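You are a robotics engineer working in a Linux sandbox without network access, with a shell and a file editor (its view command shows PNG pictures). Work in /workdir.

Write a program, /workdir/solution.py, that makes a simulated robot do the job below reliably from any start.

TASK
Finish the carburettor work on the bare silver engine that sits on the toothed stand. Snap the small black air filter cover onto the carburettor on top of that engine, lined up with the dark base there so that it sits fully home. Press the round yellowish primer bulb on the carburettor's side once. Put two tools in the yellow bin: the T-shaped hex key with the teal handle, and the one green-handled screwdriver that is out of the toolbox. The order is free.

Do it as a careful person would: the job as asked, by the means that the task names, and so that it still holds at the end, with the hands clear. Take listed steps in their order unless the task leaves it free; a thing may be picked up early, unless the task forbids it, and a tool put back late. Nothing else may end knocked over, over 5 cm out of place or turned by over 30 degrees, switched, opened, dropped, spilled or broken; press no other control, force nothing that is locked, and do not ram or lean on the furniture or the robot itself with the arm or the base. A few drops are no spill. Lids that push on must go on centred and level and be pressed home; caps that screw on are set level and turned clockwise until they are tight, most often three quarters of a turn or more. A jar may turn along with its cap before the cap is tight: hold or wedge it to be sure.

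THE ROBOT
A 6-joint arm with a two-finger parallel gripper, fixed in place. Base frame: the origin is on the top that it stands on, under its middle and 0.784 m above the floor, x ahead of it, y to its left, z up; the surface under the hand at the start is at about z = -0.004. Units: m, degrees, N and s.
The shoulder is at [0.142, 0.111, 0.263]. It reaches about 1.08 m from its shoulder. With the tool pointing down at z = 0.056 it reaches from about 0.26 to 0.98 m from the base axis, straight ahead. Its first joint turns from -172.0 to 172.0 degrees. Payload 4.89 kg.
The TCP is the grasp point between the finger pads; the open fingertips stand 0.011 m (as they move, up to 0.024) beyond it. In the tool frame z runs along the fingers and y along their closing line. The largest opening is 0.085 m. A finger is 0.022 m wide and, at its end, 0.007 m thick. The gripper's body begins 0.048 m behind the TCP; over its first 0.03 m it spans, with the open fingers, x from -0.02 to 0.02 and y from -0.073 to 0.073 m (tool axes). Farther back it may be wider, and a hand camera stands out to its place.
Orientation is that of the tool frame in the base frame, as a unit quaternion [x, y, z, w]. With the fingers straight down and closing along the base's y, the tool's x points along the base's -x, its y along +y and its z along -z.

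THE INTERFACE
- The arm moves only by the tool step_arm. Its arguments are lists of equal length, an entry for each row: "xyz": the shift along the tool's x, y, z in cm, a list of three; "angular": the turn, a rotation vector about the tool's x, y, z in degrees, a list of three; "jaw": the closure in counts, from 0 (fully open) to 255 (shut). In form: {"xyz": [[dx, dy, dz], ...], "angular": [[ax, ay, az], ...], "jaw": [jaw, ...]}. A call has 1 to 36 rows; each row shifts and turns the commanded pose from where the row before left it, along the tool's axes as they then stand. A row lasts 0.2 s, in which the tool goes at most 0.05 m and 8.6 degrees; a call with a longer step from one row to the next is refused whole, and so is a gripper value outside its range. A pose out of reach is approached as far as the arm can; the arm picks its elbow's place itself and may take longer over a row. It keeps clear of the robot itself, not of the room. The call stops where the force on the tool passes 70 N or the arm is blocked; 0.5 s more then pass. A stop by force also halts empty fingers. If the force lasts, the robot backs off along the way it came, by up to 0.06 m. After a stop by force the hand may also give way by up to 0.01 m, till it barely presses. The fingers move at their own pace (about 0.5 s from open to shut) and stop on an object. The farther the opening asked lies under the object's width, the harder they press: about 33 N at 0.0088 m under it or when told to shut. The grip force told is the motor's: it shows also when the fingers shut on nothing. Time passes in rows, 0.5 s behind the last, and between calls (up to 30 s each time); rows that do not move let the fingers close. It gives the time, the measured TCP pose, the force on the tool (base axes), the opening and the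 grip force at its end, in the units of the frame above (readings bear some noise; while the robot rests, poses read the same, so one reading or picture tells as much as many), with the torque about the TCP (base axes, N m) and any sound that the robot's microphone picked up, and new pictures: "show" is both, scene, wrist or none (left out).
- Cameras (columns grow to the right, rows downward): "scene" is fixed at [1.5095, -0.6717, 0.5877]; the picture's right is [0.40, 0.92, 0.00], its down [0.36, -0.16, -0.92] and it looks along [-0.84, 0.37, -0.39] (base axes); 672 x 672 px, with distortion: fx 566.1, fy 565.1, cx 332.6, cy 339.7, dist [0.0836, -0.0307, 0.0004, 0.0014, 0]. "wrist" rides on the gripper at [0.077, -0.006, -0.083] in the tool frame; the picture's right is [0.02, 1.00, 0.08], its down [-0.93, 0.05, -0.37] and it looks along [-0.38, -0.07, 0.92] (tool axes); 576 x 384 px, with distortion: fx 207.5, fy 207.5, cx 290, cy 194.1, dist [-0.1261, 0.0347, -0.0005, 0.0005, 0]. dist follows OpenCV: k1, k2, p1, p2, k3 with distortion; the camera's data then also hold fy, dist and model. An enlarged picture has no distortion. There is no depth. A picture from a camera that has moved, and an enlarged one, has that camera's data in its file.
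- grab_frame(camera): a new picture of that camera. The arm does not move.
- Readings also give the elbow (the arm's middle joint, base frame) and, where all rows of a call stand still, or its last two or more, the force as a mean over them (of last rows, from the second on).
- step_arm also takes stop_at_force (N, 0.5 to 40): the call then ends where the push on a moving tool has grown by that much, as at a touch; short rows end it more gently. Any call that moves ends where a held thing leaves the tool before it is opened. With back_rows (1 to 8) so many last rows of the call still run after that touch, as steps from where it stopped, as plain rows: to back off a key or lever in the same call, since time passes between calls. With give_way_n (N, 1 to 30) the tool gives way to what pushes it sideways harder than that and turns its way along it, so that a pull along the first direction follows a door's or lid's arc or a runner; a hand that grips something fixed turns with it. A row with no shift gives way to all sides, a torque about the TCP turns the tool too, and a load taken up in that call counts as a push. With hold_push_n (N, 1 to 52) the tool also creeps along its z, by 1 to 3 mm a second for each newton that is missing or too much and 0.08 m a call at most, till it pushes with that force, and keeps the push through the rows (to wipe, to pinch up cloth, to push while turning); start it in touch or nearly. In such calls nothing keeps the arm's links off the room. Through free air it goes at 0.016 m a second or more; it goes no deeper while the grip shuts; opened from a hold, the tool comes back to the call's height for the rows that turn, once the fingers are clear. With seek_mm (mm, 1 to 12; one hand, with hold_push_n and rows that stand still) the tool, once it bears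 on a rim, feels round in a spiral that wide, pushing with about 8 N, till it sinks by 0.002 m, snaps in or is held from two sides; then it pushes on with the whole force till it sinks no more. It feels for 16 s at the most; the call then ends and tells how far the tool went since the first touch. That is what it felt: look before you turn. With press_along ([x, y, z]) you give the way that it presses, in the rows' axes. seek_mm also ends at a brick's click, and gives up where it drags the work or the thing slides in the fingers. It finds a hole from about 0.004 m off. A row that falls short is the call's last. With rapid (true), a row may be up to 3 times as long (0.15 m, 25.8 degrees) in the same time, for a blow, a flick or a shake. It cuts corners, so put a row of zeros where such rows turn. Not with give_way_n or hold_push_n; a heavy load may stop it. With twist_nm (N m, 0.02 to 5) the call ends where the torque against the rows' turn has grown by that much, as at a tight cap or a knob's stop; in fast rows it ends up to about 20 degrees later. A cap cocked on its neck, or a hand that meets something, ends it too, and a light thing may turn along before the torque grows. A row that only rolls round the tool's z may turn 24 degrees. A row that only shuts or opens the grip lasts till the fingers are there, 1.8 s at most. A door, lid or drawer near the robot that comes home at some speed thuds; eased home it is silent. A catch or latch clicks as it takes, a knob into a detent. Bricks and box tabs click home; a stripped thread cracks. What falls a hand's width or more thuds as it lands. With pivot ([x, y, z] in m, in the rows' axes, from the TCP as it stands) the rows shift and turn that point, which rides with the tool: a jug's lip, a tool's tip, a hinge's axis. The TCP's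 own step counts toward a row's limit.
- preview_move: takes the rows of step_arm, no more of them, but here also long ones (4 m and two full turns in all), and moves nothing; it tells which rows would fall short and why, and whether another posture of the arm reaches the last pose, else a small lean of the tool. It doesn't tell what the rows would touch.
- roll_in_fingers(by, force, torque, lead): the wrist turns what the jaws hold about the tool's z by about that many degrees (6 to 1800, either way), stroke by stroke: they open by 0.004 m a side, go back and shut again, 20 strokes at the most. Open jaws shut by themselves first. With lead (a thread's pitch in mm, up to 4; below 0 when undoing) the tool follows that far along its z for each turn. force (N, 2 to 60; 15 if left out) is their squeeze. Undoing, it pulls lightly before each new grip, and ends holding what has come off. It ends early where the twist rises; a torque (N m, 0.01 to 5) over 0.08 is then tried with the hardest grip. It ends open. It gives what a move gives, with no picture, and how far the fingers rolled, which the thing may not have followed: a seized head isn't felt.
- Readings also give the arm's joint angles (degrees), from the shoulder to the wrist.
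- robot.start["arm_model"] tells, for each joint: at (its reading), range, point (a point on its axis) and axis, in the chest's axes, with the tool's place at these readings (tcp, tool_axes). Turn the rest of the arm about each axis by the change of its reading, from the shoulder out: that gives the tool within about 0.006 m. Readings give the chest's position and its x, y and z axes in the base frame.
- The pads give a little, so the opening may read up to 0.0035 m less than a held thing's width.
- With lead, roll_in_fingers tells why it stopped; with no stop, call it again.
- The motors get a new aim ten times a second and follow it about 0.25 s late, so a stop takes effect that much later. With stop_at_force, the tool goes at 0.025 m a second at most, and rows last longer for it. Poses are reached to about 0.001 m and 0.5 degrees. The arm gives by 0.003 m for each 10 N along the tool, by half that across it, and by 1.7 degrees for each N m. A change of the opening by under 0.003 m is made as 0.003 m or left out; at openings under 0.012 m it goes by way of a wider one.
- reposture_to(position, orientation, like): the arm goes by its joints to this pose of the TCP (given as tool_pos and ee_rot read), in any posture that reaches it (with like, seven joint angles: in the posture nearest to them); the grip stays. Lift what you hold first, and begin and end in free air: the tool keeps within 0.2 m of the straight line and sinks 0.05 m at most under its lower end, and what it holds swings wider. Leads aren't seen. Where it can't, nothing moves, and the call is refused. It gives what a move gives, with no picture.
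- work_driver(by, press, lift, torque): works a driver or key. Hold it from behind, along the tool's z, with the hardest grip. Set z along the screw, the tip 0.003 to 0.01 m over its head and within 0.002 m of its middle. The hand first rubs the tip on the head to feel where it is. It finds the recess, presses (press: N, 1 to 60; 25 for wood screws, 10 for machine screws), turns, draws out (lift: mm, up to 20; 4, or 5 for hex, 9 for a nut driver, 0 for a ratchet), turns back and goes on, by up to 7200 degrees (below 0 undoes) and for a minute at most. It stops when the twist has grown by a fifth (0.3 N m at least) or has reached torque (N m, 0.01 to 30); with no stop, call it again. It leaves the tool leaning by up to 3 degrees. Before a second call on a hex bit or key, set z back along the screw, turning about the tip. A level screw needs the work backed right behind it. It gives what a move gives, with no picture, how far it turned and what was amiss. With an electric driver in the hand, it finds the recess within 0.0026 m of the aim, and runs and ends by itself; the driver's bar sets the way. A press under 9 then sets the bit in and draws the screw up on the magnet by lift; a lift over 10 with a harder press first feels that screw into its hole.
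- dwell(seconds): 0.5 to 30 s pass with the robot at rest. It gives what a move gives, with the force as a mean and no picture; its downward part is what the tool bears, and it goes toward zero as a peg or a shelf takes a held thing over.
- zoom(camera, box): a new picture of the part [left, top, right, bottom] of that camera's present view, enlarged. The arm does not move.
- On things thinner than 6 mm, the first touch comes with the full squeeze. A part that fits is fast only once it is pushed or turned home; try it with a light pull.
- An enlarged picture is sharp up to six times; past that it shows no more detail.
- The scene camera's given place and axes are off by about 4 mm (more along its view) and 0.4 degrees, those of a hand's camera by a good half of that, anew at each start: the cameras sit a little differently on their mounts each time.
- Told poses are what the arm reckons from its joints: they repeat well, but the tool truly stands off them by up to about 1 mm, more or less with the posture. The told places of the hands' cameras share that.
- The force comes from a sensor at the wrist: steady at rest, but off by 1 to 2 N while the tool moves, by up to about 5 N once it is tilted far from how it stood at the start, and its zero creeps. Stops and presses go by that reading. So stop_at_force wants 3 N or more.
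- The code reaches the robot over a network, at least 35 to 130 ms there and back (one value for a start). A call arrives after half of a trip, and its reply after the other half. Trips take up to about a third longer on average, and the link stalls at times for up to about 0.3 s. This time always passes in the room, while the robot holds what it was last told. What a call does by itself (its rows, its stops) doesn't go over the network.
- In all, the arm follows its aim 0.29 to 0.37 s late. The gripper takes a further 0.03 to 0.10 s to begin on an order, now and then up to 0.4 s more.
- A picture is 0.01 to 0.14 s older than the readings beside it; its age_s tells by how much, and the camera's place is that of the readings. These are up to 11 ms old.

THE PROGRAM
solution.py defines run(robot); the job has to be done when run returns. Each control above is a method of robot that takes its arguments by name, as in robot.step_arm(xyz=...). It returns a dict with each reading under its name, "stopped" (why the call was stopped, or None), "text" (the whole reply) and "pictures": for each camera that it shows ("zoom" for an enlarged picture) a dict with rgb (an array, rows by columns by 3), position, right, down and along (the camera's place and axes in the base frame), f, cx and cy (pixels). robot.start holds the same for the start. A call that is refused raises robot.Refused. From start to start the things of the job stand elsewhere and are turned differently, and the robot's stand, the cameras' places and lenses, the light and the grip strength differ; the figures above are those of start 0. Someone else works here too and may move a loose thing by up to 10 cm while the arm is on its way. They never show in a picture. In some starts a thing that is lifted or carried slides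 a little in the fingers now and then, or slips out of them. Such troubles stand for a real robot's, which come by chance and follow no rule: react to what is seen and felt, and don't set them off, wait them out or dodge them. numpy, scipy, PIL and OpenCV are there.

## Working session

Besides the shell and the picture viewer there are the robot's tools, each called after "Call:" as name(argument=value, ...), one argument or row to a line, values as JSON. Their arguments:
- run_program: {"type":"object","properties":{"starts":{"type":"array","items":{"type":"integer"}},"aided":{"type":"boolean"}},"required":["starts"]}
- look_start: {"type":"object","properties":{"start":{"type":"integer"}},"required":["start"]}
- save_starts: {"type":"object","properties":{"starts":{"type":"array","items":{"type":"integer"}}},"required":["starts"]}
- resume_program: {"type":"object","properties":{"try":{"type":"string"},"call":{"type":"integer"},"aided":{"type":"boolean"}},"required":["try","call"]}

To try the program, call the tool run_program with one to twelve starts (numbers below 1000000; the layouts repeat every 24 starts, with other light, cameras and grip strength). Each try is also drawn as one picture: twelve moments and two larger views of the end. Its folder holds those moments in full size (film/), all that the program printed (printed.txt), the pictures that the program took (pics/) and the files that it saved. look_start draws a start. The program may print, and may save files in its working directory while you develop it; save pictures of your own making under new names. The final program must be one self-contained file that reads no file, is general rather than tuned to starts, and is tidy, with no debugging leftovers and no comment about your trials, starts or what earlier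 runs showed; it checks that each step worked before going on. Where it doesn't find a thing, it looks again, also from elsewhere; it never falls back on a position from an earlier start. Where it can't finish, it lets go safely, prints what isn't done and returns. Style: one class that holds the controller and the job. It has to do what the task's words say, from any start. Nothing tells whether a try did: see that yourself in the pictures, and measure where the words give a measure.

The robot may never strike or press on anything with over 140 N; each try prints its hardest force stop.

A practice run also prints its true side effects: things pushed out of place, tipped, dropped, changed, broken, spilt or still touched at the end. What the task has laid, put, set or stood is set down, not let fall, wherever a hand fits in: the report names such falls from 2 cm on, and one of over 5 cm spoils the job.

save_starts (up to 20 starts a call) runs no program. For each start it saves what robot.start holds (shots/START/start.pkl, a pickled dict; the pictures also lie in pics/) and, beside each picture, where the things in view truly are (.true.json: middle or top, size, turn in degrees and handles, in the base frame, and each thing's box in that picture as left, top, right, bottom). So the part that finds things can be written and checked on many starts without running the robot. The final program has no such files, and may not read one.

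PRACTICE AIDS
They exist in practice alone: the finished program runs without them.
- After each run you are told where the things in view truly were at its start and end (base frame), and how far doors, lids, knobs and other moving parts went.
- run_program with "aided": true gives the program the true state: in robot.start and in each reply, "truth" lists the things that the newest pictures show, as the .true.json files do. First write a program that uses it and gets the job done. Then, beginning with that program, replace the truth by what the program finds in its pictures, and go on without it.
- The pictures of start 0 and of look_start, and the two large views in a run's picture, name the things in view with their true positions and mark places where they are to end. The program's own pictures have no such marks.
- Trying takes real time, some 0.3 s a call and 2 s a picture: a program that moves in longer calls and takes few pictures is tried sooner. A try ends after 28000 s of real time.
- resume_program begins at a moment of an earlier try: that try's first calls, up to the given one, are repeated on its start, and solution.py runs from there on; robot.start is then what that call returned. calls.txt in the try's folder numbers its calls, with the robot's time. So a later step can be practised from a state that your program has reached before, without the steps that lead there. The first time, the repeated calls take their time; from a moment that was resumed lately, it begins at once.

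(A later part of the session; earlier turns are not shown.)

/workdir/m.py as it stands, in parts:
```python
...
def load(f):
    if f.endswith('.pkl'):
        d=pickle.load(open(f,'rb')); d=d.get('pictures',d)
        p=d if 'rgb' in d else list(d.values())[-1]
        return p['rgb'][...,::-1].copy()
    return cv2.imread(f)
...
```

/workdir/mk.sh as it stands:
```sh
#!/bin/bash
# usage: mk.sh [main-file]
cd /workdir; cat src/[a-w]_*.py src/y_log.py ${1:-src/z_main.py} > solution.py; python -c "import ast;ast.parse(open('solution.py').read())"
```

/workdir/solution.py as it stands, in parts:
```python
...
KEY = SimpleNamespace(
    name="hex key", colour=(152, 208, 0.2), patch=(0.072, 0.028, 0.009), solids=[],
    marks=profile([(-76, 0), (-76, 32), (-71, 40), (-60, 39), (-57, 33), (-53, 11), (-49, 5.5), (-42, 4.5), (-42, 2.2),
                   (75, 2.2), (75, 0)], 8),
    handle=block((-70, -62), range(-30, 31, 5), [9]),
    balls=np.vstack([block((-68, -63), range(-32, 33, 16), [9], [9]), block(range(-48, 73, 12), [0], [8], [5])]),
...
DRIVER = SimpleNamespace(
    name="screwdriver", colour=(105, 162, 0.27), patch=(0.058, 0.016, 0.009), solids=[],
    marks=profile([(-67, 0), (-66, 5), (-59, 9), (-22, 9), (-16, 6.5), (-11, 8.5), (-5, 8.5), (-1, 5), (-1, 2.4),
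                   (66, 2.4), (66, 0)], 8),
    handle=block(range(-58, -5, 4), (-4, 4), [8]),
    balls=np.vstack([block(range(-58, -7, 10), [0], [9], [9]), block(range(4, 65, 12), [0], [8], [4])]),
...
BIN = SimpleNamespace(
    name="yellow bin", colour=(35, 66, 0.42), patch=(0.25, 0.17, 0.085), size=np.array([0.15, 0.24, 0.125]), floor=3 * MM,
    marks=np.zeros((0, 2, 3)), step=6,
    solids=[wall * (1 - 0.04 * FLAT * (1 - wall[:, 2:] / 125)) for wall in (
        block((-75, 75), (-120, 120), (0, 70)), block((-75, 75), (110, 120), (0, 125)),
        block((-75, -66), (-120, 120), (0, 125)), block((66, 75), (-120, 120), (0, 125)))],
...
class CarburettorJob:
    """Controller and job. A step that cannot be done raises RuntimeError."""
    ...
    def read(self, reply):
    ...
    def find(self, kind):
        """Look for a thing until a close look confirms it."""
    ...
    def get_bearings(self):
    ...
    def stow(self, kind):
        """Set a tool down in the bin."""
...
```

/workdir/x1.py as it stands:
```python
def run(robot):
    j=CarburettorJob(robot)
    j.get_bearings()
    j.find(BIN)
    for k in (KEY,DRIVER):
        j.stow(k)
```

```bash
cd /workdir && cat src/d_cam.py
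```

```text
    # ------------------------------------------------------------ looking

    def set_up_cameras(self, pictures):
        self.lens = pictures["wrist"]
        self.mount = np.zeros(6)
        view, scene = make_view(self.lens), make_view(pictures["scene"])
        self.eye, self.eye_axes = self.rot.T @ (view.pos - self.pos), self.rot.T @ view.axes
        self.views, self.scans, self.news = [scene], [], {}
        watched = on_level(scene, scene.centre, 0.1)
        self.bearing = heading(unit((watched - self.shoulder) * FLAT) + unit((self.pos - self.shoulder) * FLAT))
        self.stations = list(np.radians(np.arange(-90, 91, 30)))

    def hand_view(self, picture):
        """A view of the hand's camera, with the part that the gripper hides marked."""
        view = make_view(picture)
        riding = SimpleNamespace(f=view.f, centre=view.centre, pos=self.eye, axes=self.eye_axes)
        half, tip = self.width / 2, tip_reach(self.width)
        boxes = [block([-0.022, 0.022], [-0.08, 0.08], [-0.07, -0.048])]
        for side in (1, -1):
            boxes += [block([-0.013, 0.013], side * (half + np.array([-0.002, 0.016])), [tip - 0.04, tip + 0.002]),
                      block([-0.02, 0.02], side * (half + np.array([-0.002, 0.036])), [-0.06, tip - 0.034])]
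        for box in boxes:
            cv2.fillConvexPoly(view.open, cv2.convexHull(project(remounted(riding, self.mount), box).astype(np.int32)), 0)
        return remounted(view, self.mount)

    def picture(self):
        return self.hand_view(self.robot.grab_frame(camera="wrist")["pictures"]["wrist"])

    def close_up(self, point, half):
        """An enlarged view of what lies round a point."""
        local = ((point[:3] - self.true_pos) @ self.true_rot - self.eye) @ self.eye_axes
        flat = local[:2] / local[2]
        flat *= np.polyval([self.lens["dist"][1], self.lens["dist"][0], 1], flat @ flat)
        size = np.array(self.lens["rgb"].shape[1::-1])
        middle = np.clip(flat * self.lens["f"] + [self.lens["cx"], self.lens["cy"]], 0, size)
        box = np.clip(middle + np.array([[-1], [1]]) * half * self.lens["f"] / local[2], 0, size)
        return self.hand_view(self.robot.zoom(camera="wrist", box=box.astype(int).ravel().tolist())["pictures"]["zoom"])

    def look_at(self, point, distance, yaw=None):
        """Bring the hand's camera over a point, as steeply as the arm can; with a yaw, about that way round."""
        point = point[:3]
        yaws, lean, side, aim, farther = block(np.radians(range(0, 360, 20)), np.arange(0, 0.9, 0.2), (0, -0.9, 0.9),
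                                               (-0.2, 0.1, -0.45), (1, 1.3)).T
        rot = turn(lean[:, None] * about_z(heading(point - self.shoulder) + side - np.pi / 2)[..., 0]) @ hand_axes(yaws)
        sight = unit(rot[..., 2] + aim[:, None] * rot[..., 0])
        pos = point - sight * distance * farther[:, None] - rot @ self.eye
        twist = abs(self.joints(pos, rot)[:, 5] - self.joints(self.pos, self.rot)[5])
        cost = 2 * np.arccos(np.minimum(-sight[:, 2], 0.98)) + lean + 2 * abs(aim + 0.2) + 2 * farther
        cost += 0.1 * twist if yaw is None else np.arccos(np.cos(yaws - yaw))
        cost += 3 * (self.gap(point - sight[:, None] * np.arange(0.08, distance, 0.02)[:, None], 0.02) < 0)
        for best in self.rank(pos, rot, cost, self.body(None if self.held else 0.085), 0, 0.03, 0.01, 4)[0]:
            if self.route(self.joints(pos[best], rot[best])) is not None:
                self.travel(pos[best], rot[best])
                if not self.held and self.opening < 0.085:
                    self.set_jaw(0.085)
                return True
        return False

    def scan(self):
        """Two pictures from a few centimetres apart, for the map of the room."""
        step = 0.045 * self.rot @ self.eye_axes[:, 0]
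        free = self.clearance(self.joints(self.pos + [step, -step], np.stack([self.rot] * 2)), self.body())
        side = 1 if free[0] >= min(free[1], 0.02) else -1
        pair = [self.picture()]
        self.views.append(pair[0])
        if free.max() > 0.005:
            self.slide(self.pos + side * step, step=0.046, settle=2)
            pair.append(self.picture())
            self.scans.append(stereo(*pair[::side]))
            points = np.vstack([scan.points[scan.points[:, 2] > self.table + scan.noise] for scan in self.scans])
            self.room = agreed(thinned(points[apart(points, self.shoulder) < 1.4], 0.007), self.scans)
            self.map_obstacles()
        return pair

    def survey(self, within=np.pi):
        """Scan the nearest part of the bench that has not been looked at. Tells whether there was one."""
        bearing = min(self.stations, key=lambda angle: abs(angle - self.bearing), default=np.inf)
        if abs(bearing - self.bearing) > within:
            return False
        self.stations.remove(bearing)
        for radius, lean in sorted([(0.45, 0), (0.74, 0.15)], key=lambda at: abs(at[0] - apart(self.pos, self.shoulder))):
            pos, rot = self.shoulder * FLAT + about_z(bearing) @ [radius, 0, 0.48], hand_axes(bearing + np.pi, -lean)
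            goal = self.joints(pos, rot)
            if self.in_range(goal) and self.route(goal) is not None:
                self.travel(pos, rot)
                self.scan()
        return True

    def note(self, kind, pose):
        """Remember where a thing is, and the points that it takes up."""
        if kind is BIN:
            points = BIN.walls * MM * self.bin_size / BIN.size
        elif kind is BASE:
            points = ENGINE
        else:
            ways = unit(block((-1, 0, 1), (-1, 0, 1), (0.01, 1)))
            points = MM * np.vstack(kind.balls[:, None, :3] + kind.balls[:, None, 3:] * ways)
        self.poses[kind.name], self.known[kind.name] = pose, placed(points, pose)
        self.map_obstacles()

    def lose(self, name):
        """Forget where a thing was; it is to be sought under the hand first."""
        self.known.pop(name, None)
        self.poses[name] = np.r_[self.true_pos[:2], self.table, 0]
        self.news[name] = len(self.views)

    def map_obstacles(self, without=None):
        """Obstacles are the things whose shape is known, and elsewhere the scanned points."""
        room = self.room
        for name, points in self.known.items():
            room = room[cKDTree(points).query(room, distance_upper_bound=0.018)[0] > 0.018]
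            if name == BIN.name:
                room = room[~self.over_bin(room, 0.025) | (room[:, 2] > self.table + 0.2)]
        skipped = without or self.held and self.held.kind
        self.tree = cKDTree(np.vstack([room, *(self.known[name] for name in self.known if not skipped or name != skipped.name)]))

    def over_bin(self, points, margin=0.0):
        pose = self.poses[BIN.name]
        return (abs((points[..., :3] - pose[:3]) @ about_z(pose[3])) < self.bin_size / 2 + margin)[..., :2].all(-1)

    def ground(self, spot, radius, scans=None):
        """Heights over the bench of the scanned points round a spot."""
        return np.hstack([scan.points[apart(scan.points, spot) < radius, 2] - self.table for scan in scans or self.scans])

    def on_bare_bench(self, spot):
        heights = self.ground(spot, 0.08)
        return len(heights) < 20 or np.mean(abs(heights) < 0.014) > 0.35 * np.mean(heights < 0.1)

    # ------------------------------------------------------------ finding

    def sightings(self, kind):
        """Places where the pictures so far suggest that a thing is, the likeliest first."""
        last = self.poses.get(kind.name)
        if last is not None:
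            yield last
        views = self.views[self.news.get(kind.name, 0):]
        if kind is BASE:
            heights = self.room[:, 2] - self.table
            tall, tops = self.room[heights > 0.2], self.room[(heights > 0.26) & (heights < 0.33)]
            for top in tops[np.argsort(-cKDTree(tall).query_ball_point(tops, 0.09, return_length=True))]:
                yield np.median(tops[apart(tops, top) < 0.08], axis=0)
        elif kind is COVER:
            around = np.r_[(self.poses.get(BASE.name, self.pos) if last is None else last)[:2], self.table]
            steep = [view for view in views if view.axes[2, 2] < -0.6]
            for reach in (0.3, 0.7) if steep else ():
                yield from filter(self.on_bare_bench, search_edges(steep, kind.plan, around, reach, 0.0025)[:3])
        else:
            seen = [patch for view in views for patch in patches(view, kind, self.table) if apart(patch[1], self.shoulder) < 1.35]
            merits = [sum(1 - misfit for misfit, other in seen if apart(other, spot) < 0.4 * kind.patch[0]) - own
                      - (0 if last is None else 5 * apart(spot, last)) for own, spot in seen]
            spots = [seen[index][1] for index in np.argsort(merits)[::-1]]
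            yield from spots if kind is BIN else filter(self.on_bare_bench, spots)

    def locate(self, kind, spot, reach=0.06):
        """A thing's pose near a spot from one close-up, or None if it is not there."""
        if kind is BASE:
            view = self.close_up(spot, 0.05 + reach / 2)
            for guess in search_edges([view], kind.marks, spot[:3], reach, 0.001)[:1]:
                pose, merit = fit_edges([view], kind, placed, guess, [1, 1, 3, 25], [1, 0.6, 0.3])
                log("base", pose, merit)
                if merit > 0.75:
                    self.base_view = view
                    return pose
            return None
        view = self.close_up(spot, reach + (0.045 if kind is COVER else 0.07))
        for guess in search_edges([view], kind.plan if kind is COVER else kind.marks, spot[:3], reach, 0.0014)[:3]:
            values, merit = fit_edges([view], kind, lambda points, v: placed(points, np.insert(v, 2, spot[2])),
                                      guess[[0, 1, 3]], [1, 1, 20], [1.2, 0.6] if kind is COVER else [2.5, 1.4, 0.7])
            pose = np.insert(values, 2, spot[2])
            share = 1 if kind is COVER else coloured(sample(view.rgb, project(view, placed(kind.handle * MM, pose))[None]), kind.colour).mean()
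            log(kind.name, pose, merit, share)
            if merit > (0.85 if kind is COVER else 0.6) and share > 0.35:
                return pose
        return None

    def locate_bin(self, views, spot):
        """The bin's pose from views that show it whole, or None; its size is measured the first time."""
        for _, guess in sorted(patches(views[0], BIN, self.table), key=lambda patch: apart(patch[1], spot))[:1]:
            new = self.bin_size is None
            pose, size, merit = fit_bin(views, guess, BIN.size if new else self.bin_size, 0.05 if new else 0.002, (0, np.pi))
            log("bin", pose, size, merit)
            if merit > 0.45:
                self.bin_size = size
                return pose
        return None

    def find(self, kind):
        """Look for a thing until a close look confirms it."""
        tried = []
        for _ in range(12):
            spot = next((spot for spot in self.sightings(kind) if sum(apart(spot, old) < 0.04 for old in tried) < 1 + len(tried) // 4), None)
            if spot is None or len(tried) % 3 == 2:
                self.views.append(make_view(self.robot.grab_frame(camera="scene")["pictures"]["scene"]))
                self.survey(1.7)
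            tried.append(self.shoulder if spot is None else spot)
            distance = 0.43 if kind is BIN else 0.24 if kind is BASE else 0.3
            if spot is None or not self.look_at(spot + (0.04 * np.r_[UP, 0] if kind is BIN else 0), distance, None if len(tried) < 4 else 2.0 * len(tried)):
                continue
            pair = self.scan()
            pose = self.locate_bin(pair, spot) if kind is BIN else self.locate(kind, spot, 0.06 if kind is BASE else 0.085)
            if pose is not None and (kind in (BIN, BASE) or self.on_bare_bench(pose)):
                self.note(kind, pose)
                return pose
        raise LookupError(f"the {kind.name} is nowhere to be seen")

    def calibrate(self):
        """Find how the hand's camera really sits from the carburettor's base, seen from several sides."""
        pose = self.find(BASE)
        corners = block((-0.03, 0.03), (-0.03, 0.03), [0])
        shots = [(self.base_view, project(self.base_view, placed(corners, pose)))]
        for twist in (-1.8, 0, 1.8):
            if self.look_at(pose, 0.15, heading(self.shoulder - pose[:3]) + twist):
                seen = self.locate(BASE, pose, 0.02)
                if seen is not None:
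                    shots.append((self.base_view, project(self.base_view, placed(corners, seen))))

        def misses(v):
            off = [(project(remounted(view, v[4:]), placed(corners, v[:4])) - pixels) * np.linalg.norm(view.pos - pose[:3]) / view.f
                   for view, pixels in shots]
            return np.r_[np.ravel(off) / 0.0003, v[4:] / [0.002, 0.002, 0.003, 0.004, 0.004, 0.004]]

        best = least_squares(misses, np.r_[pose, self.mount], loss="soft_l1", f_scale=2, x_scale=MM).x
        log("mount", best[4:] * 1000, "res", abs(misses(best)).max())
        self.mount = best[4:]
        self.note(BASE, best[:4])

    def feel_bench(self):
        """Touch the bench at a free spot: that gives its height, and how far along the hand the camera sits."""
        radius, bearing = block(np.arange(0.45, 0.8, 0.04), self.bearing + np.arange(-0.7, 0.71, 0.1)).T
        spots = self.shoulder * FLAT + radius[:, None] * about_z(bearing)[..., 0] + self.table * UP
        rot = hand_axes(bearing + np.pi)
        rough = np.array([2 - np.mean(np.r_[abs(self.ground(spot, 0.09)) < 0.012, np.zeros(20)]) for spot in spots])
        for kind in (KEY, DRIVER):
            rough += 0.03 / (0.01 + apart(spots, next(self.sightings(kind), self.shoulder)))
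        for best in self.rank(spots + 0.025 * UP, rot, 3 * rough, self.body(0.085), 0.15 * UP, 0.04, 0.02)[0]:
            self.travel(spots[best] + 0.13 * UP, rot[best])
            self.scan()
            seen = self.table + np.median(self.ground(spots[best], 0.09, self.scans[-1:]))
            self.opening = 0
            self.slide(spots[best] * FLAT + (seen + tip_reach(0) + 0.012) * UP, step=0.03, settle=3)
            felt = self.press_on(-UP, 4, 0.024)
            if felt:
                self.table = self.true_pos[2] - tip_reach(0)
                self.mount[:3] += (seen - self.table) * self.eye_axes[2]
                self.note(BASE, self.poses[BASE.name] + (self.table - seen) * np.r_[UP, 0])
            else:
                self.table = seen
            log("table", seen, self.table, felt)
            self.slide(self.pos + 0.1 * UP, step=0.04, settle=0)
```

```bash
cd /workdir && cat src/e_handle.py src/y_log.py src/x1.py; cat dev.py lay.py cv.py m.py
```

```text
    # ------------------------------------------------------------ handling

    def holds(self, kind, count):
        """Ways to grip a thing where it lies, the best first. A hold gives the thing's frame in the tool frame."""
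        pose = self.poses[kind.name]
        if kind is BIN:
            x, y, z = self.bin_size / MM * [0.5, 0.5, 1] - [3, 3, 0]
            grips = [(side * x, share * y, 90, 4, 0.3 * abs(share), z - 28) for side in (-1, 1) for share in (-0.7, -0.35, 0, 0.35, 0.7)]
            grips += [(share * x, -y, 0, 4, 0.2, 0.56 * z - 25) for share in (-0.4, 0, 0.4)]
            balls = np.c_[BIN.walls[::7] * self.bin_size / BIN.size, np.full(len(BIN.walls[::7]), 8)]
        else:
            grips, balls = [(*grip, 2) for grip in kind.grips], kind.balls
        flip, pitch, roll = np.radians(block((0, 180), range(-60, 61, 6), (0, -8, 8, -16, 16) if kind in (KEY, DRIVER) else [0])).T
        self.map_obstacles(without=None if kind is BIN else kind)
        found = []
        for x, y, way, width, cost, height in grips:
            width, rot = width * MM, hand_axes(np.radians(way) + flip, pitch, roll)
            opening = width + (0.03 if kind is BIN else 0.014 if kind is COVER else 0.018)
            pad = block(np.linspace(-11, 11, 9), [0], np.linspace(-20, 0, 9)) * MM + tip_reach(width) * UP
            pad = pad @ rot.swapaxes(1, 2)
            touching = pad[..., 2:] < pad[..., 2:].min(1, keepdims=True) + 0.01
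            pos = [x * MM, y * MM, 0] - (pad * touching).sum(1) / touching.sum(1)
            pos[:, 2] = height * MM - pad[..., 2].min(1) + abs(np.sin(roll)) * (opening / 2 + 0.002)
            body = self.hand_balls(opening)
            bulky = body[body[:, 3] > 0.0075]
            aloft = (pos[:, 2:] + rot[:, 2] @ bulky[:, :3].T - bulky[:, 3]).min(1) > 0.005
            pos, rot = pos[aloft], rot[aloft]
            best = self.rank(placed(pos, pose), about_z(pose[3]) @ rot, (cost + 1.2 * abs(pitch) + 3 * abs(roll))[aloft],
                             body, HOVER * UP, least=-0.002, count=count)
            found += [SimpleNamespace(kind=kind, pos=-pos[i] @ rot[i], rot=rot[i].T, balls=balls * MM, width=width,
                                      opening=opening, cost=total) for i, total in zip(*best)]
        self.map_obstacles(without=kind)
        return sorted(found, key=lambda hold: hold.cost)[:count]

    @staticmethod
    def hand_for(hold, pose):
        """The tool's position and axes that bring a held thing to a pose."""
        rot = about_z(pose[..., 3]) @ hold.rot.T
        return pose[..., :3] - rot @ hold.pos, rot

    def take(self, hold):
        """Grip a thing, after a last look from just over it."""
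        kind = hold.kind
        pose = self.poses[kind.name]
        pos, rot = self.hand_for(hold, pose)
        self.map_obstacles()
        if self.clearance(self.joints(pos + HOVER * UP, rot)[None], self.body())[0] < 0.005:
            self.set_jaw(hold.opening)
        self.travel(pos + HOVER * UP, rot)
        seen = self.check_bin() if kind is BIN else self.locate(kind, pose, 0.02)
        if seen is None or apart(seen, pose) > 0.01 or np.cos(seen[3] - pose[3]) < 0.98:
            raise RuntimeError(f"the {kind.name} is no longer where it was")
        self.note(kind, seen)
        pos, rot = self.hand_for(hold, seen)
        self.opening = hold.opening
        self.slide(pos + HOVER * UP, rot, settle=2)
        if self.slide(pos, step=0.005, stop_at_force=6) and self.true_pos[2] > pos[2] + 0.003:
            raise RuntimeError(f"the fingers met something over the {kind.name}")
        self.set_jaw(0)
        self.rest()
        log("gripped", kind.name, self.width, self.force, self.reply["gripper_force"], self.true_pos - pos)
        if not max(0.3 * hold.width, hold.width - 0.008) < self.width < hold.width + 0.01:
            self.set_jaw(hold.opening)
            raise RuntimeError(f"the fingers missed the {kind.name}")
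        self.held = hold
        self.map_obstacles()

    def lift(self, height):
        """Rise by up to so much, as far as the arm reaches."""
        heights = np.linspace(0.005, height, 12)
        reached = self.in_range(self.joints(self.pos + heights[:, None] * UP, np.stack([self.rot] * len(heights))))
        self.slide(self.pos + heights[reached].max(initial=0.005) * UP, settle=0)

    def put_down(self, pos, slack=0.012):
        """Lower the held thing to about pos until it is borne, and open the fingers."""
        hold = self.held
        if not self.slide(pos + 0.006 * UP, step=0.005, settle=2, stop_at_force=7) or self.true_pos[2] < pos[2] + slack:
            self.press_on(-UP, 5, self.true_pos[2] - pos[2] + 0.008)
        log("put down", hold.kind.name, self.true_pos - pos, self.force)
        if self.true_pos[2] > pos[2] + slack:
            raise RuntimeError(f"the {hold.kind.name} met something on its way down")
        self.release()

    def release(self):
        hold, self.held = self.held, None
        rot = self.true_rot @ hold.rot
        self.note(hold.kind, np.r_[self.true_pos + self.true_rot @ hold.pos, heading(rot[:, 0])])
        self.slide(self.true_pos + 0.5 * MM * UP, settle=0)
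        self.set_jaw(hold.opening if hold.kind is BIN else self.width + RELEASE)

    def berth(self, hold):
        """The best tool pose for setting a held tool on the bin's floor, as position, axes and cost; or None."""
        pose = self.poses[BIN.name]
        yaw, tip, roll = block(np.radians(range(0, 360, 10)), (0, -0.12, 0.12, -0.24, 0.24), (0, -0.15, 0.15)).T
        rot = about_z(pose[3] + yaw) @ turn(np.c_[roll, tip, 0 * tip]) @ hold.rot.T
        balls = self.body(hold.width + RELEASE, hold)
        height = (balls[:, 3] - rot[:, 2] @ balls[:, :3].T).max(1)
        middle = hold.pos + hold.rot @ np.r_[hold.kind.grips[0][:2], 8] * MM
        fall = height + rot[:, 2] @ middle - 0.008
        x, y, index = block(np.arange(-0.048, 0.05, 0.006), np.arange(-0.075, 0.08, 0.015), np.flatnonzero(fall < 0.015)).T
        index = index.astype(int)
        pos = placed(np.c_[x, y, BIN.floor + height[index]], pose)
        inside = self.over_bin(pos[:, None] + (balls[-len(hold.balls):, :3] @ rot.swapaxes(1, 2))[index], -0.012).all(1)
        pos, index = pos[inside], index[inside]
        cost = 60 * fall[index] + abs(roll[index]) + abs(tip[index])
        for best, total in zip(*self.rank(pos, rot[index], cost, balls, (self.bin_size[2] + 0.02) * UP, 0.01, -0.002)):
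            return pos[best], rot[index[best]], total
        return None

    def check_bin(self):
        """The bin's pose if its outline is still where it was, else None."""
        known = self.poses[BIN.name]
        pose, _, merit = fit_bin([self.picture()], known, self.bin_size, 0.002, [0])
        log("check bin", pose - known, merit)
        return known if merit > 0.35 and apart(pose, known) < 0.012 and np.cos(pose[3] - known[3]) > 0.995 else None

    def shift(self, kind, goals, cost):
        """Move a thing, just over the bench, to the cheapest of some poses that it can get to."""
        rise = (0.002 if kind is BIN else 0.012) * UP
        plans = []
        for hold in self.holds(kind, 60):
            start = self.hand_for(hold, self.poses[kind.name])[0]
            pos, rot = self.hand_for(hold, goals)
            for best, total in zip(*self.rank(pos + rise, rot, cost, self.body(hold.opening, hold), start - pos, 0.015, -0.002)):
                if self.in_range(self.joints(pos[best] + HOVER * UP, rot[best])):
                    plans.append((total + hold.cost, hold, pos[best], rot[best]))
            if len(plans) == 4:
                break
        if not plans:
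            raise RuntimeError(f"the {kind.name} cannot be moved from where it is")
        _, hold, pos, rot = min(plans, key=lambda plan: plan[0])
        log("shift", kind.name, hold.pos, hold.cost, rot[:, 2])
        self.take(hold)
        self.slide(self.pos + rise, settle=0)
        self.slide(pos + rise, rot, step=0.012)
        self.put_down(pos) if kind is not BIN else (self.slide(pos), self.release())
        self.lift(HOVER)

    def draw_nearer(self, kind):
        """Shift a thing to free bench nearby where an upright hand can work over it."""
        pose = self.poses[kind.name]
        length, way = block(np.arange(0.04, 0.3, 0.02), np.radians(range(0, 360, 15))).T
        goals = pose + np.c_[length[:, None] * about_z(way)[..., 0], 0 * way]
        reach = 0.07 if kind is BIN else 0.05
        round_goal = goals[:, None, :3] + block((-reach, reach), (-reach, reach), [0]) @ about_z(pose[3]).T * 0.7
        bench = np.vstack([scan.points[abs(scan.points[:, 2] - self.table) < 0.015] for scan in self.scans])
        good = (cKDTree(bench).query(round_goal)[0] < 0.04).all(1)
        self.map_obstacles(without=kind)
        free = np.full(len(goals), 0.03)
        for height in (0.05, 0.18):
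            pos = round_goal + height * UP
            rot = hand_axes(heading(self.shoulder - pos).ravel()).reshape(*pos.shape, 3)
            free = np.minimum(free, self.clearance(self.joints(pos, rot), self.hand_balls(0.03)).min(1))
        good &= free > 0
        self.shift(kind, goals[good], (4 * length - 15 * free)[good])

    # ------------------------------------------------------------ the job

    def get_bearings(self):
        while self.survey(0.8):
            self.table += np.median([height for height in self.ground(self.pos, 0.4) if abs(height) < 0.03] or [0])
        self.bearing = heading(next(self.sightings(BASE), self.pos) - self.shoulder)
        while self.survey(0.6):
            pass
        self.calibrate()
        self.feel_bench()

    def lies_in_bin(self, kind):
        """Look into the bin for a tool's handle."""
        self.find(BIN)
        view = self.views[-1]
        points = on_level(view, np.argwhere(coloured(view.rgb, kind.colour))[:, ::-1], self.table + 0.012)
        area = self.over_bin(points).sum() * ((view.pos[2] - self.table) / view.f) ** 2
        log("in bin", kind.name, area / np.prod(kind.patch[:2]))
        return area > 0.15 * np.prod(kind.patch[:2])

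    def stow(self, kind):
        """Set a tool down in the bin."""
        for _ in range(4):
            if self.held:
                break
            self.find(kind)
            holds = self.holds(kind, 6)
            plans = [(hold.cost + berth[2], hold) for hold in holds if (berth := self.berth(hold))]
            log("plans", [hold.cost for hold in holds], [plan[0] for plan in plans])
            if plans:
                self.take(min(plans, key=lambda plan: plan[0])[1])
                self.lift(HOVER)
            elif holds and holds[0].cost < 0.5 and self.bin_home is None:
                self.bin_home = self.find(BIN)
                self.draw_nearer(BIN)
                self.find(BIN)
            else:
                self.draw_nearer(kind)
        berth = self.held and self.berth(self.held)
        if not berth:
            raise RuntimeError(f"no way to set the {kind.name} into the bin")
        pos, rot, _ = berth
        log("berth", (pos - self.poses[BIN.name][:3]) @ about_z(self.poses[BIN.name][3]), np.degrees(heading(rot[:, 0]) - self.poses[BIN.name][3]), rot[:, 2], _)
        self.travel(pos + (self.bin_size[2] + 0.02) * UP, rot)
        if self.check_bin() is None:
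            self.find(BIN)
            raise RuntimeError("the bin is no longer where it was")
        self.put_down(pos)
        self.lift(self.bin_size[2] + 0.02)
        if not self.lies_in_bin(kind):
            raise RuntimeError(f"the {kind.name} is not to be seen in the bin")


np.set_printoptions(suppress=True, precision=4, linewidth=200)
def log(*a):
    print(*[np.round(x, 4) if isinstance(x, (float, np.floating, list)) else x for x in a])
import pickle,glob,os,numpy as np,cv2,time
from m import mont
np.set_printoptions(suppress=True,precision=4,linewidth=200)
exec(''.join(open(f).read() for f in sorted(glob.glob('/workdir/src/[a-wy]_*.py'))))
def job(D):
    j=CarburettorJob(SimpleNamespace(start=D['start'])); return j
def data(s,run='*'):
    return pickle.load(open(sorted(glob.glob(f'/workdir/runs/{run}_start{s}/data.pkl'))[-1],'rb'))
def hmap(P,res=0.005,stat=np.maximum):
    H=np.full((int(1.5/res),int(1.8/res)),-1.0); i=((P[:,0]+0.2)/res).astype(int); k=((P[:,1]+1.2)/res).astype(int)
    ok=(i>=0)&(k>=0)&(i<H.shape[0])&(k<H.shape[1]); np.maximum.at(H,(i[ok],k[ok]),P[ok,2])
    im=cv2.applyColorMap(np.clip((H+0.03)/0.35*255,0,255).astype(np.uint8),cv2.COLORMAP_TURBO); im[H<-0.1]=0
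    return im
from dev import *
import json
def truth(s):
    T={}
    for f in glob.glob(f'shots/{s}/pics/*.true.json'):
        d=json.load(open(f)); d=d if isinstance(d,list) else d.get('things',d)
        for t in d: T[t['name']]=t
    return T
N=dict(carb='carburettor',key='four millimetre tee hex key',drv='short green screwdriver',bin='parts bin')
if __name__=='__main__':
  for s in range(24):
    T=truth(s); st=pickle.load(open(f'shots/{s}/start.pkl','rb'))
    o=''
    for k,n in N.items():
        if n in T:
            c=np.array(T[n]['centre'])-[0.06,0,0]; o+=f" {k} az{np.degrees(heading(c)):5.0f} r{np.hypot(*c[:2]):.2f} y{(T[n]['yaw']-np.degrees(heading(c))+180)%360-180:5.0f} |"
        else: o+=f' {k} none                 |'
    p=np.array(st['tool_pos'])-[0.06,0,0]
    print(f'{s:2d}',o,f"start az{np.degrees(heading(p)):4.0f} r{np.hypot(*p[:2]):.2f} z{p[2]:.2f}")
from dev import *
from rect import pic
MT=pickle.load(open('mounts.pkl','rb'))
def sym(d): return [(s*x,y,r) for x,y,r in d for s in (1,-1)]
def cover(p,marks=True):
    O=np.array(sym([(p[0]-3,p[1]-3,3),(p[2]-3,p[3],3),(p[4]-4,-p[1]+4,4)]))
    base=np.vstack([loop(O,0),loop(O,p[5]-2),loop(O-[0,0,2],p[5])])
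    blk=np.vstack([frame(-p[6],p[6],-p[1],p[1],3,p[10]),frame(-p[6],p[6],p[7],p[8],3,p[9]-2),frame(2-p[6],p[6]-2,p[7],p[8]-2,1,p[9])])
    return SimpleNamespace(solids=[base,blk],marks=edges([loop([(0,p[11],p[12])],p[13])]) if marks else np.zeros((0,2,3)))
p0=np.array([31,40.2,28.5,4,20,13,17.5,-21,40,25,15,-18.8,7.5,24])
def views():
  G=[]
  for s in MT:
    D=data(s); j=job(D); j.mount=MT[s]
    if 'cover' not in D: continue
    p=D['cover'][0]; c=p['truth']['air filter cover']; b=np.r_[c['centre'][:2],c['foot_top_z'][0],np.radians(c['yaw'])]
    V=[j.hand_view(p)]
    if s==0: V+=[j.hand_view(pic(f'runs/004_start0/k{k}.pkl')) for k in range(7)]
    G.append((s,V,b))
  return G
def show(v,sh,place,n=460,g=0.55):
    u=project(v,place(visible_edges(sh,v,place)[:,0])); lo=u.min(0)-15; sc=n/((u.max(0)+15-lo).max())
    im=cv2.warpAffine(v.rgb[...,::-1].copy(),np.array([[sc,0,-lo[0]*sc],[0,sc,-lo[1]*sc]]),(n,n),flags=cv2.INTER_CUBIC); im=(255*(im/255)**g).astype(np.uint8)
    for a in (u-lo)*sc: cv2.circle(im,tuple(np.round(a).astype(int)),1,(0,0,255),-1)
    return im
if __name__=='__main__':
  G=views(); p=p0
  for it in range(2):
    T=[];ims=[]
    for s,V,b in G:
        x,m=fit_edges(V,cover(p,False),lambda q,x:placed(q,np.insert(x,2,b[2])),b[[0,1,3]],[1,1,25],[1.2,0.7,0.4]); x=np.insert(x,2,b[2])
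        if it: print(s,((x-b)[:3]@about_z(b[3])*1000).round(1),np.degrees(x-b)[3].round(1),round(m,2))
        T+=[(v,edge_field(v.rgb,max(.7,0.0005*v.f/np.linalg.norm(v.pos-x[:3]))),x,3 if s==0 else 1) for v in V]
    def m(q):
        sh=cover(np.r_[q,p[11:]],False); return np.mean([w*edge_support(v,f,placed(visible_edges(sh,v,lambda a:placed(a,x)),x)).mean() for v,f,x,w in T])
    q,mm=climb(m,p[:11],0.8)
    r,m2=climb(lambda r:np.mean([edge_support(v,f,placed(edges([loop([(0,r[0],r[1])],r[2])],1),x)).mean() for v,f,x,w in T]),p[11:],0.5)
    p=np.r_[q,r]; print(p.round(1),mm,m2)
  mont([show(v,cover(p),lambda a:placed(a,x)) for v,f,x,w in T[:8]],'v/a.png',4)
import sys,cv2,numpy as np,pickle
def load(f):
    if f.endswith('.pkl'):
        d=pickle.load(open(f,'rb')); d=d.get('pictures',d)
        p=d if 'rgb' in d else list(d.values())[-1]
        return p['rgb'][...,::-1].copy()
    return cv2.imread(f)
def mont(ims,out,cols=2,size=None):
    if size is None: size=(ims[0].shape[1],ims[0].shape[0])
    ims=[cv2.resize(i,size,interpolation=cv2.INTER_AREA) for i in ims]
    ims=[i if i.ndim==3 else cv2.cvtColor(i,cv2.COLOR_GRAY2BGR) for i in ims]
    while len(ims)%cols: ims.append(ims[0]*0)
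    cv2.imwrite(out,np.vstack([np.hstack(ims[i:i+cols]) for i in range(0,len(ims),cols)]))
if __name__=='__main__':
    cols=int(sys.argv[1]); g=float(sys.argv[2]); ims=[]
    for f in sys.argv[3:]:
        i=load(f); i=(255*(i/255.)**g).astype(np.uint8); cv2.putText(i,f[-28:],(5,15),0,0.5,(0,255,255),1); ims.append(i)
    mont(ims,'/workdir/v/a.png',cols,None if cols<=3 else (1728//cols,1152//cols))cat: src/x1.py: No such file or directory
```

```bash
cd /workdir && cat x1.py; cat runs/014_start16/printed.txt; cat runs/014_start16/calls.txt | cut -c1-150 | tail -30; ls runs runs/014_start16 runs/014_start16/pics; python lay.py
```

```text
def run(robot):
    j=CarburettorJob(robot)
    j.get_bearings()
    j.find(BIN)
    for k in (KEY,DRIVER):
        j.stow(k)
base [ 0.4283 -0.1969  0.282   0.9545] 0.8019
base [ 0.4284 -0.2008  0.2813  0.9509] 1.4546
base [ 0.43   -0.1974  0.2813  0.9515] 1.3025
base [ 0.4271 -0.1972  0.2812  0.9497] 1.3513
mount [ -2.2426  -2.6529  -3.236  -17.9496   6.3136  -7.3605] res 4.4874
table -0.0035 -0.0058 True
bin [ 0.6772 -0.3828 -0.0058 -2.7128] [0.1582 0.2581 0.1154] 0.7732
hex key [ 0.4676  0.131  -0.0058  1.8658] 0.9381 1.0
plans [0.5935 0.5935 0.6    0.6    0.7257 0.7257] [0.6217 0.6502 0.9022 0.6    0.7257 0.7602]
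hex key [ 0.4645  0.1327 -0.0058  1.8369] 0.917 1.0
gripped hex key 0.02 [0.2  0.11 0.92] 32.3 [ 0.0004 -0.0009 -0.0004]
berth [ 0.024  -0.03    0.0286] 20.0 [-0.  0. -1.] 0.0
Traceback (most recent call last):
  File "solution.py", line 1095, in run
    j.stow(k)
    ~~~~~~^^^
  File "solution.py", line 1077, in stow
    self.travel(pos + (self.bin_size[2] + 0.02) * UP, rot)
    ~~~~~~~~~~~^^^^^^^^^^^^^^^^^^^^^^^^^^^^^^^^^^^^^^^^^^^
  File "solution.py", line 614, in travel
    raise RuntimeError("no clear way for the arm")
RuntimeError: no clear way for the arm
48 68.0 s step_arm
49 69.3 s step_arm
50 70.7 s step_arm
51 72.1 s step_arm
52 73.4 s step_arm
53 74.8 s step_arm
54 76.2 s step_arm
55 77.5 s step_arm
56 78.9 s step_arm
57 80.2 s step_arm
58 81.6 s step_arm
59 83.0 s step_arm
60 84.3 s step_arm
61 88.8 s step_arm
62 90.4 s step_arm
63 90.5 s grab_frame
64 91.8 s step_arm
65 91.9 s grab_frame
66 96.0 s step_arm
67 96.1 s grab_frame
68 97.5 s step_arm
69 97.5 s grab_frame
70 97.8 s zoom
71 107.5 s step_arm
72 107.6 s zoom
73 109.2 s step_arm
74 113.2 s step_arm
75 114.4 s step_arm
76 115.5 s step_arm
77 117.1 s step_arm
runs:
003_start0
004_start0
005_start0
006_start0
007_start0
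008_start0
009_start0
011_start0
012_start0
012_start13
013_start1
013_start10
013_start16
013_start18
013_start2
013_start20
013_start21
013_start22
013_start23
013_start3
013_start5
013_start8
014_start16

runs/014_start16:
calls.txt
film
film.png
pics
printed.txt
solution.py

runs/014_start16/pics:
000_scene.json
000_scene.png
000_wrist.json
000_wrist.png
002_wrist.json
002_wrist.png
004_wrist.json
004_wrist.png
007_wrist.json
007_wrist.png
009_wrist.json
009_wrist.png
012_wrist.json
012_wrist.png
014_wrist.json
014_wrist.png
016_wrist.json
016_wrist.png
019_wrist.json
019_wrist.png
021_wrist.json
021_wrist.png
024_wrist.json
024_wrist.png
026_wrist.json
026_wrist.png
028_wrist.json
028_wrist.png
031_wrist.json
031_wrist.png
033_wrist.json
033_wrist.png
035_wrist.json
035_wrist.png
038_wrist.json
038_wrist.png
040_wrist.json
040_wrist.png
042_wrist.json
042_wrist.png
043_zoom.json
043_zoom.png
046_zoom.json
046_zoom.png
049_zoom.json
049_zoom.png
051_zoom.json
051_zoom.png
054_wrist.json
054_wrist.png
056_wrist.json
056_wrist.png
076_wrist.json
076_wrist.png
078_wrist.json
078_wrist.png
081_wrist.json
081_wrist.png
083_wrist.json
083_wrist.png
084_zoom.json
084_zoom.png
087_zoom.json
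087_zoom.png
 0  carb az  -34 r0.47 y   82 | key az    2 r0.81 y -134 | drv az  -48 r0.63 y -124 | bin az  -39 r0.96 y  -29 | start az -16 r0.39 z0.48
 1  carb az  -24 r0.44 y   85 | key az   10 r0.74 y  -85 | drv az  -15 r0.82 y   12 | bin az  -31 r0.84 y -102 | start az -69 r0.42 z0.44
 2  carb az  -16 r0.47 y   78 | key az    8 r0.71 y  -94 | drv az  -14 r0.94 y  -91 | bin az  -33 r0.98 y   64 | start az -28 r0.41 z0.49
 3  carb az  -22 r0.79 y  -62 | key az  -46 r1.00 y  -26 | drv az  -48 r0.66 y -155 | bin az  -50 r0.36 y  113 | start az -18 r0.45 z0.42
 4  carb az  -23 r0.43 y   83 | key az   15 r0.75 y   77 | drv az  -25 r0.82 y  -89 | bin az  -38 r0.92 y   32 | start az -14 r0.50 z0.46
 5  carb az  -19 r0.67 y  -66 | key az  -54 r0.91 y  -49 | drv az  -34 r0.57 y  -74 | bin az  -58 r0.44 y -112 | start az -71 r0.54 z0.45
 6  carb az  -36 r0.46 y   86 | key az    7 r0.76 y -127 | drv az  -48 r0.64 y  137 | bin az  -37 r0.97 y -105 | start az -66 r0.46 z0.42
 7  carb az  -27 r0.46 y   83 | key az    7 r0.61 y -143 | drv az  -13 r0.83 y   34 | bin az  -45 r0.95 y -114 | start az -62 r0.44 z0.50
 8  carb az  -11 r0.60 y  -72 | key az  -47 r0.92 y -170 | drv az  -47 r0.61 y   35 | bin az  -48 r0.33 y   42 | start az -16 r0.48 z0.50
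 9  carb az  -22 r0.50 y   79 | key az   21 r0.78 y  156 | drv az   -4 r0.82 y  -64 | bin az  -30 r0.88 y -171 | start az  -2 r0.50 z0.50
10  carb az  -60 r0.71 y  -62 | key az  -84 r1.07 y   29 | drv az  -76 r0.50 y  -23 | bin az  -89 r0.50 y   82 | start az -95 r0.48 z0.52
11  carb az  -23 r0.50 y   81 | key az   12 r0.77 y  167 | drv az  -17 r0.89 y   48 | bin az  -31 r0.97 y    8 | start az -61 r0.43 z0.47
12  carb az  -16 r0.82 y  -62 | key az  -45 r0.99 y  121 | drv az  -37 r0.80 y  169 | bin az  -49 r0.38 y  173 | start az -19 r0.45 z0.45
13  carb az   24 r0.88 y  -61 | key az   -4 r1.01 y   84 | drv az   -5 r0.68 y   42 | bin az   -6 r0.46 y  -93 | start az   6 r0.41 z0.44
14  carb az  -28 r0.49 y   86 | key az   -1 r0.61 y   55 | drv az  -12 r0.78 y   21 | bin az  -30 r0.84 y   69 | start az -17 r0.51 z0.44
15  carb az  -14 r0.85 y  -60 | key az  -41 r1.00 y  118 | drv az  -38 r0.78 y -180 | bin az  -42 r0.45 y  -86 | start az -63 r0.53 z0.44
16  carb az  -28 r0.41 y   83 | key az   18 r0.43 y   89 | drv az    0 r0.60 y  -57 | bin az  -32 r0.72 y -124 | start az  -6 r0.47 z0.43
17  carb az  -24 r0.87 y  -58 | key az  -45 r1.02 y  -25 | drv az  -50 r0.74 y -109 | bin az  -34 r0.34 y -174 | start az -13 r0.53 z0.45
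18  carb az  -70 r0.86 y  -60 | key az  -91 r1.11 y  -17 | drv az  -83 r0.74 y  -60 | bin az  -83 r0.33 y  166 | start az -83 r0.46 z0.51
19  carb az  -21 r0.84 y  -61 | key az  -46 r0.96 y  126 | drv az  -51 r0.72 y  139 | bin az  -50 r0.40 y  -41 | start az -75 r0.54 z0.48
20  carb az  -16 r0.82 y  -59 | key az  -43 r0.90 y   -1 | drv az  -25 r0.72 y  -33 | bin az  -44 r0.57 y  -24 | start az   1 r0.50 z0.49
21  carb az  -33 r0.50 y   81 | key az   -3 r0.71 y  174 | drv az  -29 r0.71 y -110 | bin az  -46 r1.00 y   -8 | start az  -9 r0.58 z0.43
22  carb az  -28 r0.48 y   82 | key az    2 r0.68 y  -12 | drv az  -15 r0.84 y   -9 | bin az  -41 r1.05 y  -16 | start az  16 r0.44 z0.44
23  carb az  -86 r0.77 y -180 | key az  -64 r0.29 y  129 | drv az  -57 r0.58 y  146 | bin az  -55 r1.02 y  144 | start az -83 r0.48 z0.52
```

View /workdir/start0/pics/000_scene.png

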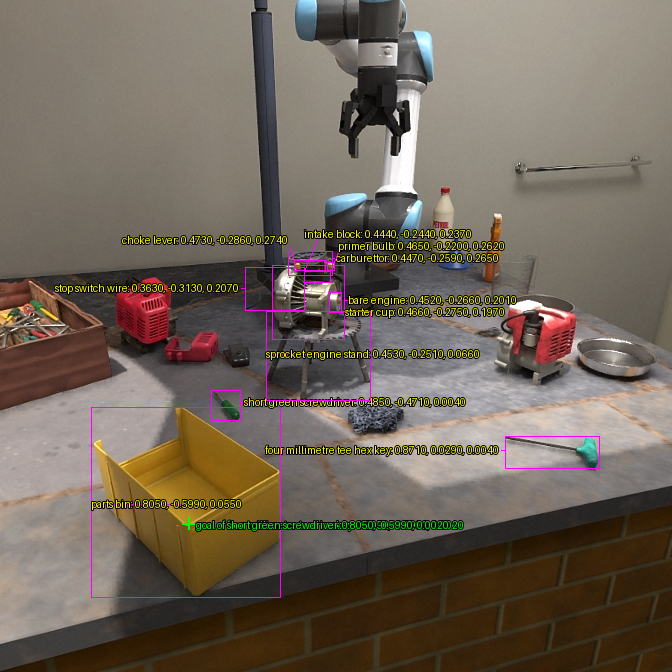

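```bash
cd /workdir && cat > src/y_log.py <<'EOF'


np.set_printoptions(suppress=True, precision=4, linewidth=200)
def log(*a):
    print(f"[{Rec.n}]", *[np.round(x, 4) if isinstance(x, (float, np.floating, list)) and not (isinstance(x, list) and x and isinstance(x[0], str)) else x for x in a])


class Rec:
    n = 0
    def __init__(s, robot):
        s.robot, s.start, s.Refused, s.calls = robot, robot.start, robot.Refused, []
    def __getattr__(s, name):
        def call(**kw):
            Rec.n += 1
            r = getattr(s.robot, name)(**kw)
            s.calls.append((name, kw, r))
            return r
        return call
    def save(s):
        import pickle
        pickle.dump(dict(start=s.start, calls=s.calls), open("rec.pkl", "wb"))


def recorded(main):
    def go(robot):
        r = Rec(robot)
        try:
            main(r)
        finally:
            r.save()
    return go
EOF
cat > x1.py <<'EOF'
@recorded
def run(robot):
    j=CarburettorJob(robot)
    j.get_bearings()
    j.find(BIN)
    for k in (KEY,DRIVER):
        j.stow(k)
EOF
cat >> dev.py <<'EOF'
class End(BaseException): pass
class Replay:
    Refused=KeyError
    def __init__(s,start,run='*',stop=10**9):
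        f=sorted(glob.glob(f'/workdir/runs/{run}_start{start}/rec.pkl'))[-1]
        d=pickle.load(open(f,'rb')); s.start,s.calls,s.i,s.stop=d['start'],d['calls'],0,stop; Rec.n=0
    def __getattr__(s,name):
        def call(**kw):
            if s.i>=min(len(s.calls),s.stop): raise End()
            n,k,r=s.calls[s.i]; s.i+=1; Rec.n=s.i
            if n!=name or (n=='step_arm' and (len(k['xyz'])!=len(kw['xyz']) or abs(np.array(k['xyz'])-kw['xyz']).max()>0.05)): print('DIVERGED at',s.i,n,name); raise End()
            return r
        return call
def old(start,run='*'):
    """namespace of the program as it ran"""
    f=sorted(glob.glob(f'/workdir/runs/{run}_start{start}/rec.pkl'))[-1].replace('rec.pkl','solution.py')
    ns={}; exec(open(f).read(),ns); ns['Rec']=Rec; return ns
EOF
./mk.sh x1.py; df -h /workdir | tail -1
```

```text
/dev/vda        252G  2.1G   80G   3% /
```

Call:
run_program(
  starts=[16],
  aided=true,
)

```text
start 16: the program ran to its end; ended at 226 s after 122 calls; force stops 0; side effects: none; picture: runs/015_start16/film.png
truly, at the start (base frame, m): carburettor middle [0.427, -0.193, 0.263], turned 55.0 degrees; primer bulb middle [0.44, -0.152, 0.26], slid to -0.0 (shut 0.0, open 0.006); four millimetre tee hex key middle [0.468, 0.133, 0.003], turned 107.0 degrees; parts bin middle [0.674, -0.38, 0.053], turned -156.0 degrees; short green screwdriver middle [0.657, 0.003, 0.002], turned -57.0 degrees; right carburettor screw middle [0.417, -0.164, 0.26], turned 55.0 degrees; throttle lever middle [0.408, -0.156, 0.26], turned to -0.0 degrees (shut 0.0, open 60.0); choke lever middle [0.456, -0.217, 0.272], turned to 0.0 degrees (shut 0.0, open 40.0); left carburettor screw middle [0.427, -0.192, 0.26], turned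 55.0 degrees; intake block middle [0.422, -0.178, 0.235], turned 55.0 degrees; starter cup middle [0.448, -0.206, 0.196], turned to 0.0 degrees (shut 0.0, open 360.0); bare engine middle [0.433, -0.199, 0.199], turned 55.0 degrees; spark plug middle [0.369, -0.132, 0.184], turned 55.0 degrees; stop switch wire middle [0.349, -0.256, 0.206]; sprocket engine stand middle [0.432, -0.184, 0.064], turned 90.0 degrees; ignition lead middle [0.544, 0.219, 0.125]
truly, at the end (base frame, m): carburettor middle [0.427, -0.193, 0.263], turned 55.0 degrees; primer bulb middle [0.44, -0.152, 0.26], slid to -0.0 (shut 0.0, open 0.006); four millimetre tee hex key middle [0.66, -0.352, 0.006], turned 105.0 degrees; parts bin middle [0.673, -0.38, 0.053], turned -155.0 degrees; short green screwdriver middle [0.621, -0.357, 0.006], turned -87.0 degrees; starter cup middle [0.448, -0.206, 0.196], turned to 0.0 degrees (shut 0.0, open 360.0); intake block middle [0.422, -0.178, 0.235], turned 55.0 degrees; bare engine middle [0.433, -0.199, 0.199], turned 55.0 degrees; stop switch wire middle [0.349, -0.256, 0.206]; sprocket engine stand middle [0.432, -0.184, 0.064], turned 90.0 degrees
truly, parts that move: primer bulb slides from 0 (shut) to 6 (open) mm: -0 at the start, -0 to -0 on the way, -0 at the end; throttle lever turns from 0 (shut) to 60 (open) degrees: -0 at the start, -0 to -0 on the way, -0 at the end; choke lever turns from 0 (shut) to 40 (open) degrees: 0 at the start, 0 to 0 on the way, 0 at the end; starter cup turns from 0 (shut) to 360 (open) degrees: 0 at the start, 0 to 0 on the way, 0 at the end
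[37] base [ 0.4297 -0.1991  0.275   0.9367] 0.9911
[39] base [ 0.4292 -0.2012  0.2767  0.9566] 1.0307
[41] base [ 0.4298 -0.1976  0.2814  0.9515] 1.3251
[43] base [ 0.4268 -0.1972  0.2814  0.9492] 1.3689
[43] mount [-2.1293 -1.1067 -1.7596 -5.2638  3.1971 -2.5765] res 4.9446
[58] table -0.0052 -0.0058 True
[64] bin [ 0.6739 -0.3808 -0.0058 -2.7181] [0.1576 0.2568 0.1162] 0.7787
[69] hex key [ 0.466   0.132  -0.0058  1.8605] 0.9424 1.0
[69] plans [0.7017 0.7017 0.7155 0.7155 0.8163 0.8163] [0.7017 1.0183 0.7155 0.7155 1.0666 0.8163]
[71] hex key [ 0.4712  0.1345 -0.0058  1.8608] 1.0023 1.0
[75] gripped hex key 0.02 [ 0.1  -0.21  0.84] 31.9 [ 0.0006  0.001  -0.0011]
[76] berth [0.03   0.03   0.0286] -10.0 [-0.  0. -1.] 0.0
[78] check bin [0.0036 0.0026 0.     0.0088] 0.5827
[85] put down hex key [ 0.0003  0.0001 -0.0001] [-0.84  1.24  7.11]
[93] bin [ 0.6743 -0.3803 -0.0058 -2.7165] [0.158  0.2557 0.1162] 0.7417
[93] in bin hex key 0.3161
[98] screwdriver [ 0.6549  0.0046 -0.0058  5.2408] 1.0577 0.9286
[98] plans [0.     0.     0.1257 0.1257 0.1257 0.1257] [0.781  0.781  0.7143 1.1785 0.7143 0.9045]
[100] screwdriver [ 0.6562  0.0034 -0.0058  5.2794] 1.1227 1.0
[104] gripped screwdriver 0.0188 [-0.42 -0.24  0.44] 31.8 [0.0004 0.0007 0.0007]
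[105] berth [ 0.024  -0.075   0.0295] 250.8998 [-0.1403 -0.1155 -0.9834] 0.5886
[107] check bin [ 0.0004 -0.0032  0.      0.002 ] 0.8317
[114] put down screwdriver [0.0005 0.0009 0.002 ] [-0.93  0.32  6.44]
[122] bin [ 0.6725 -0.3808 -0.0058 -2.7111] [0.158  0.2557 0.1162] 0.7761
[122] in bin screwdriver 1.6493
```

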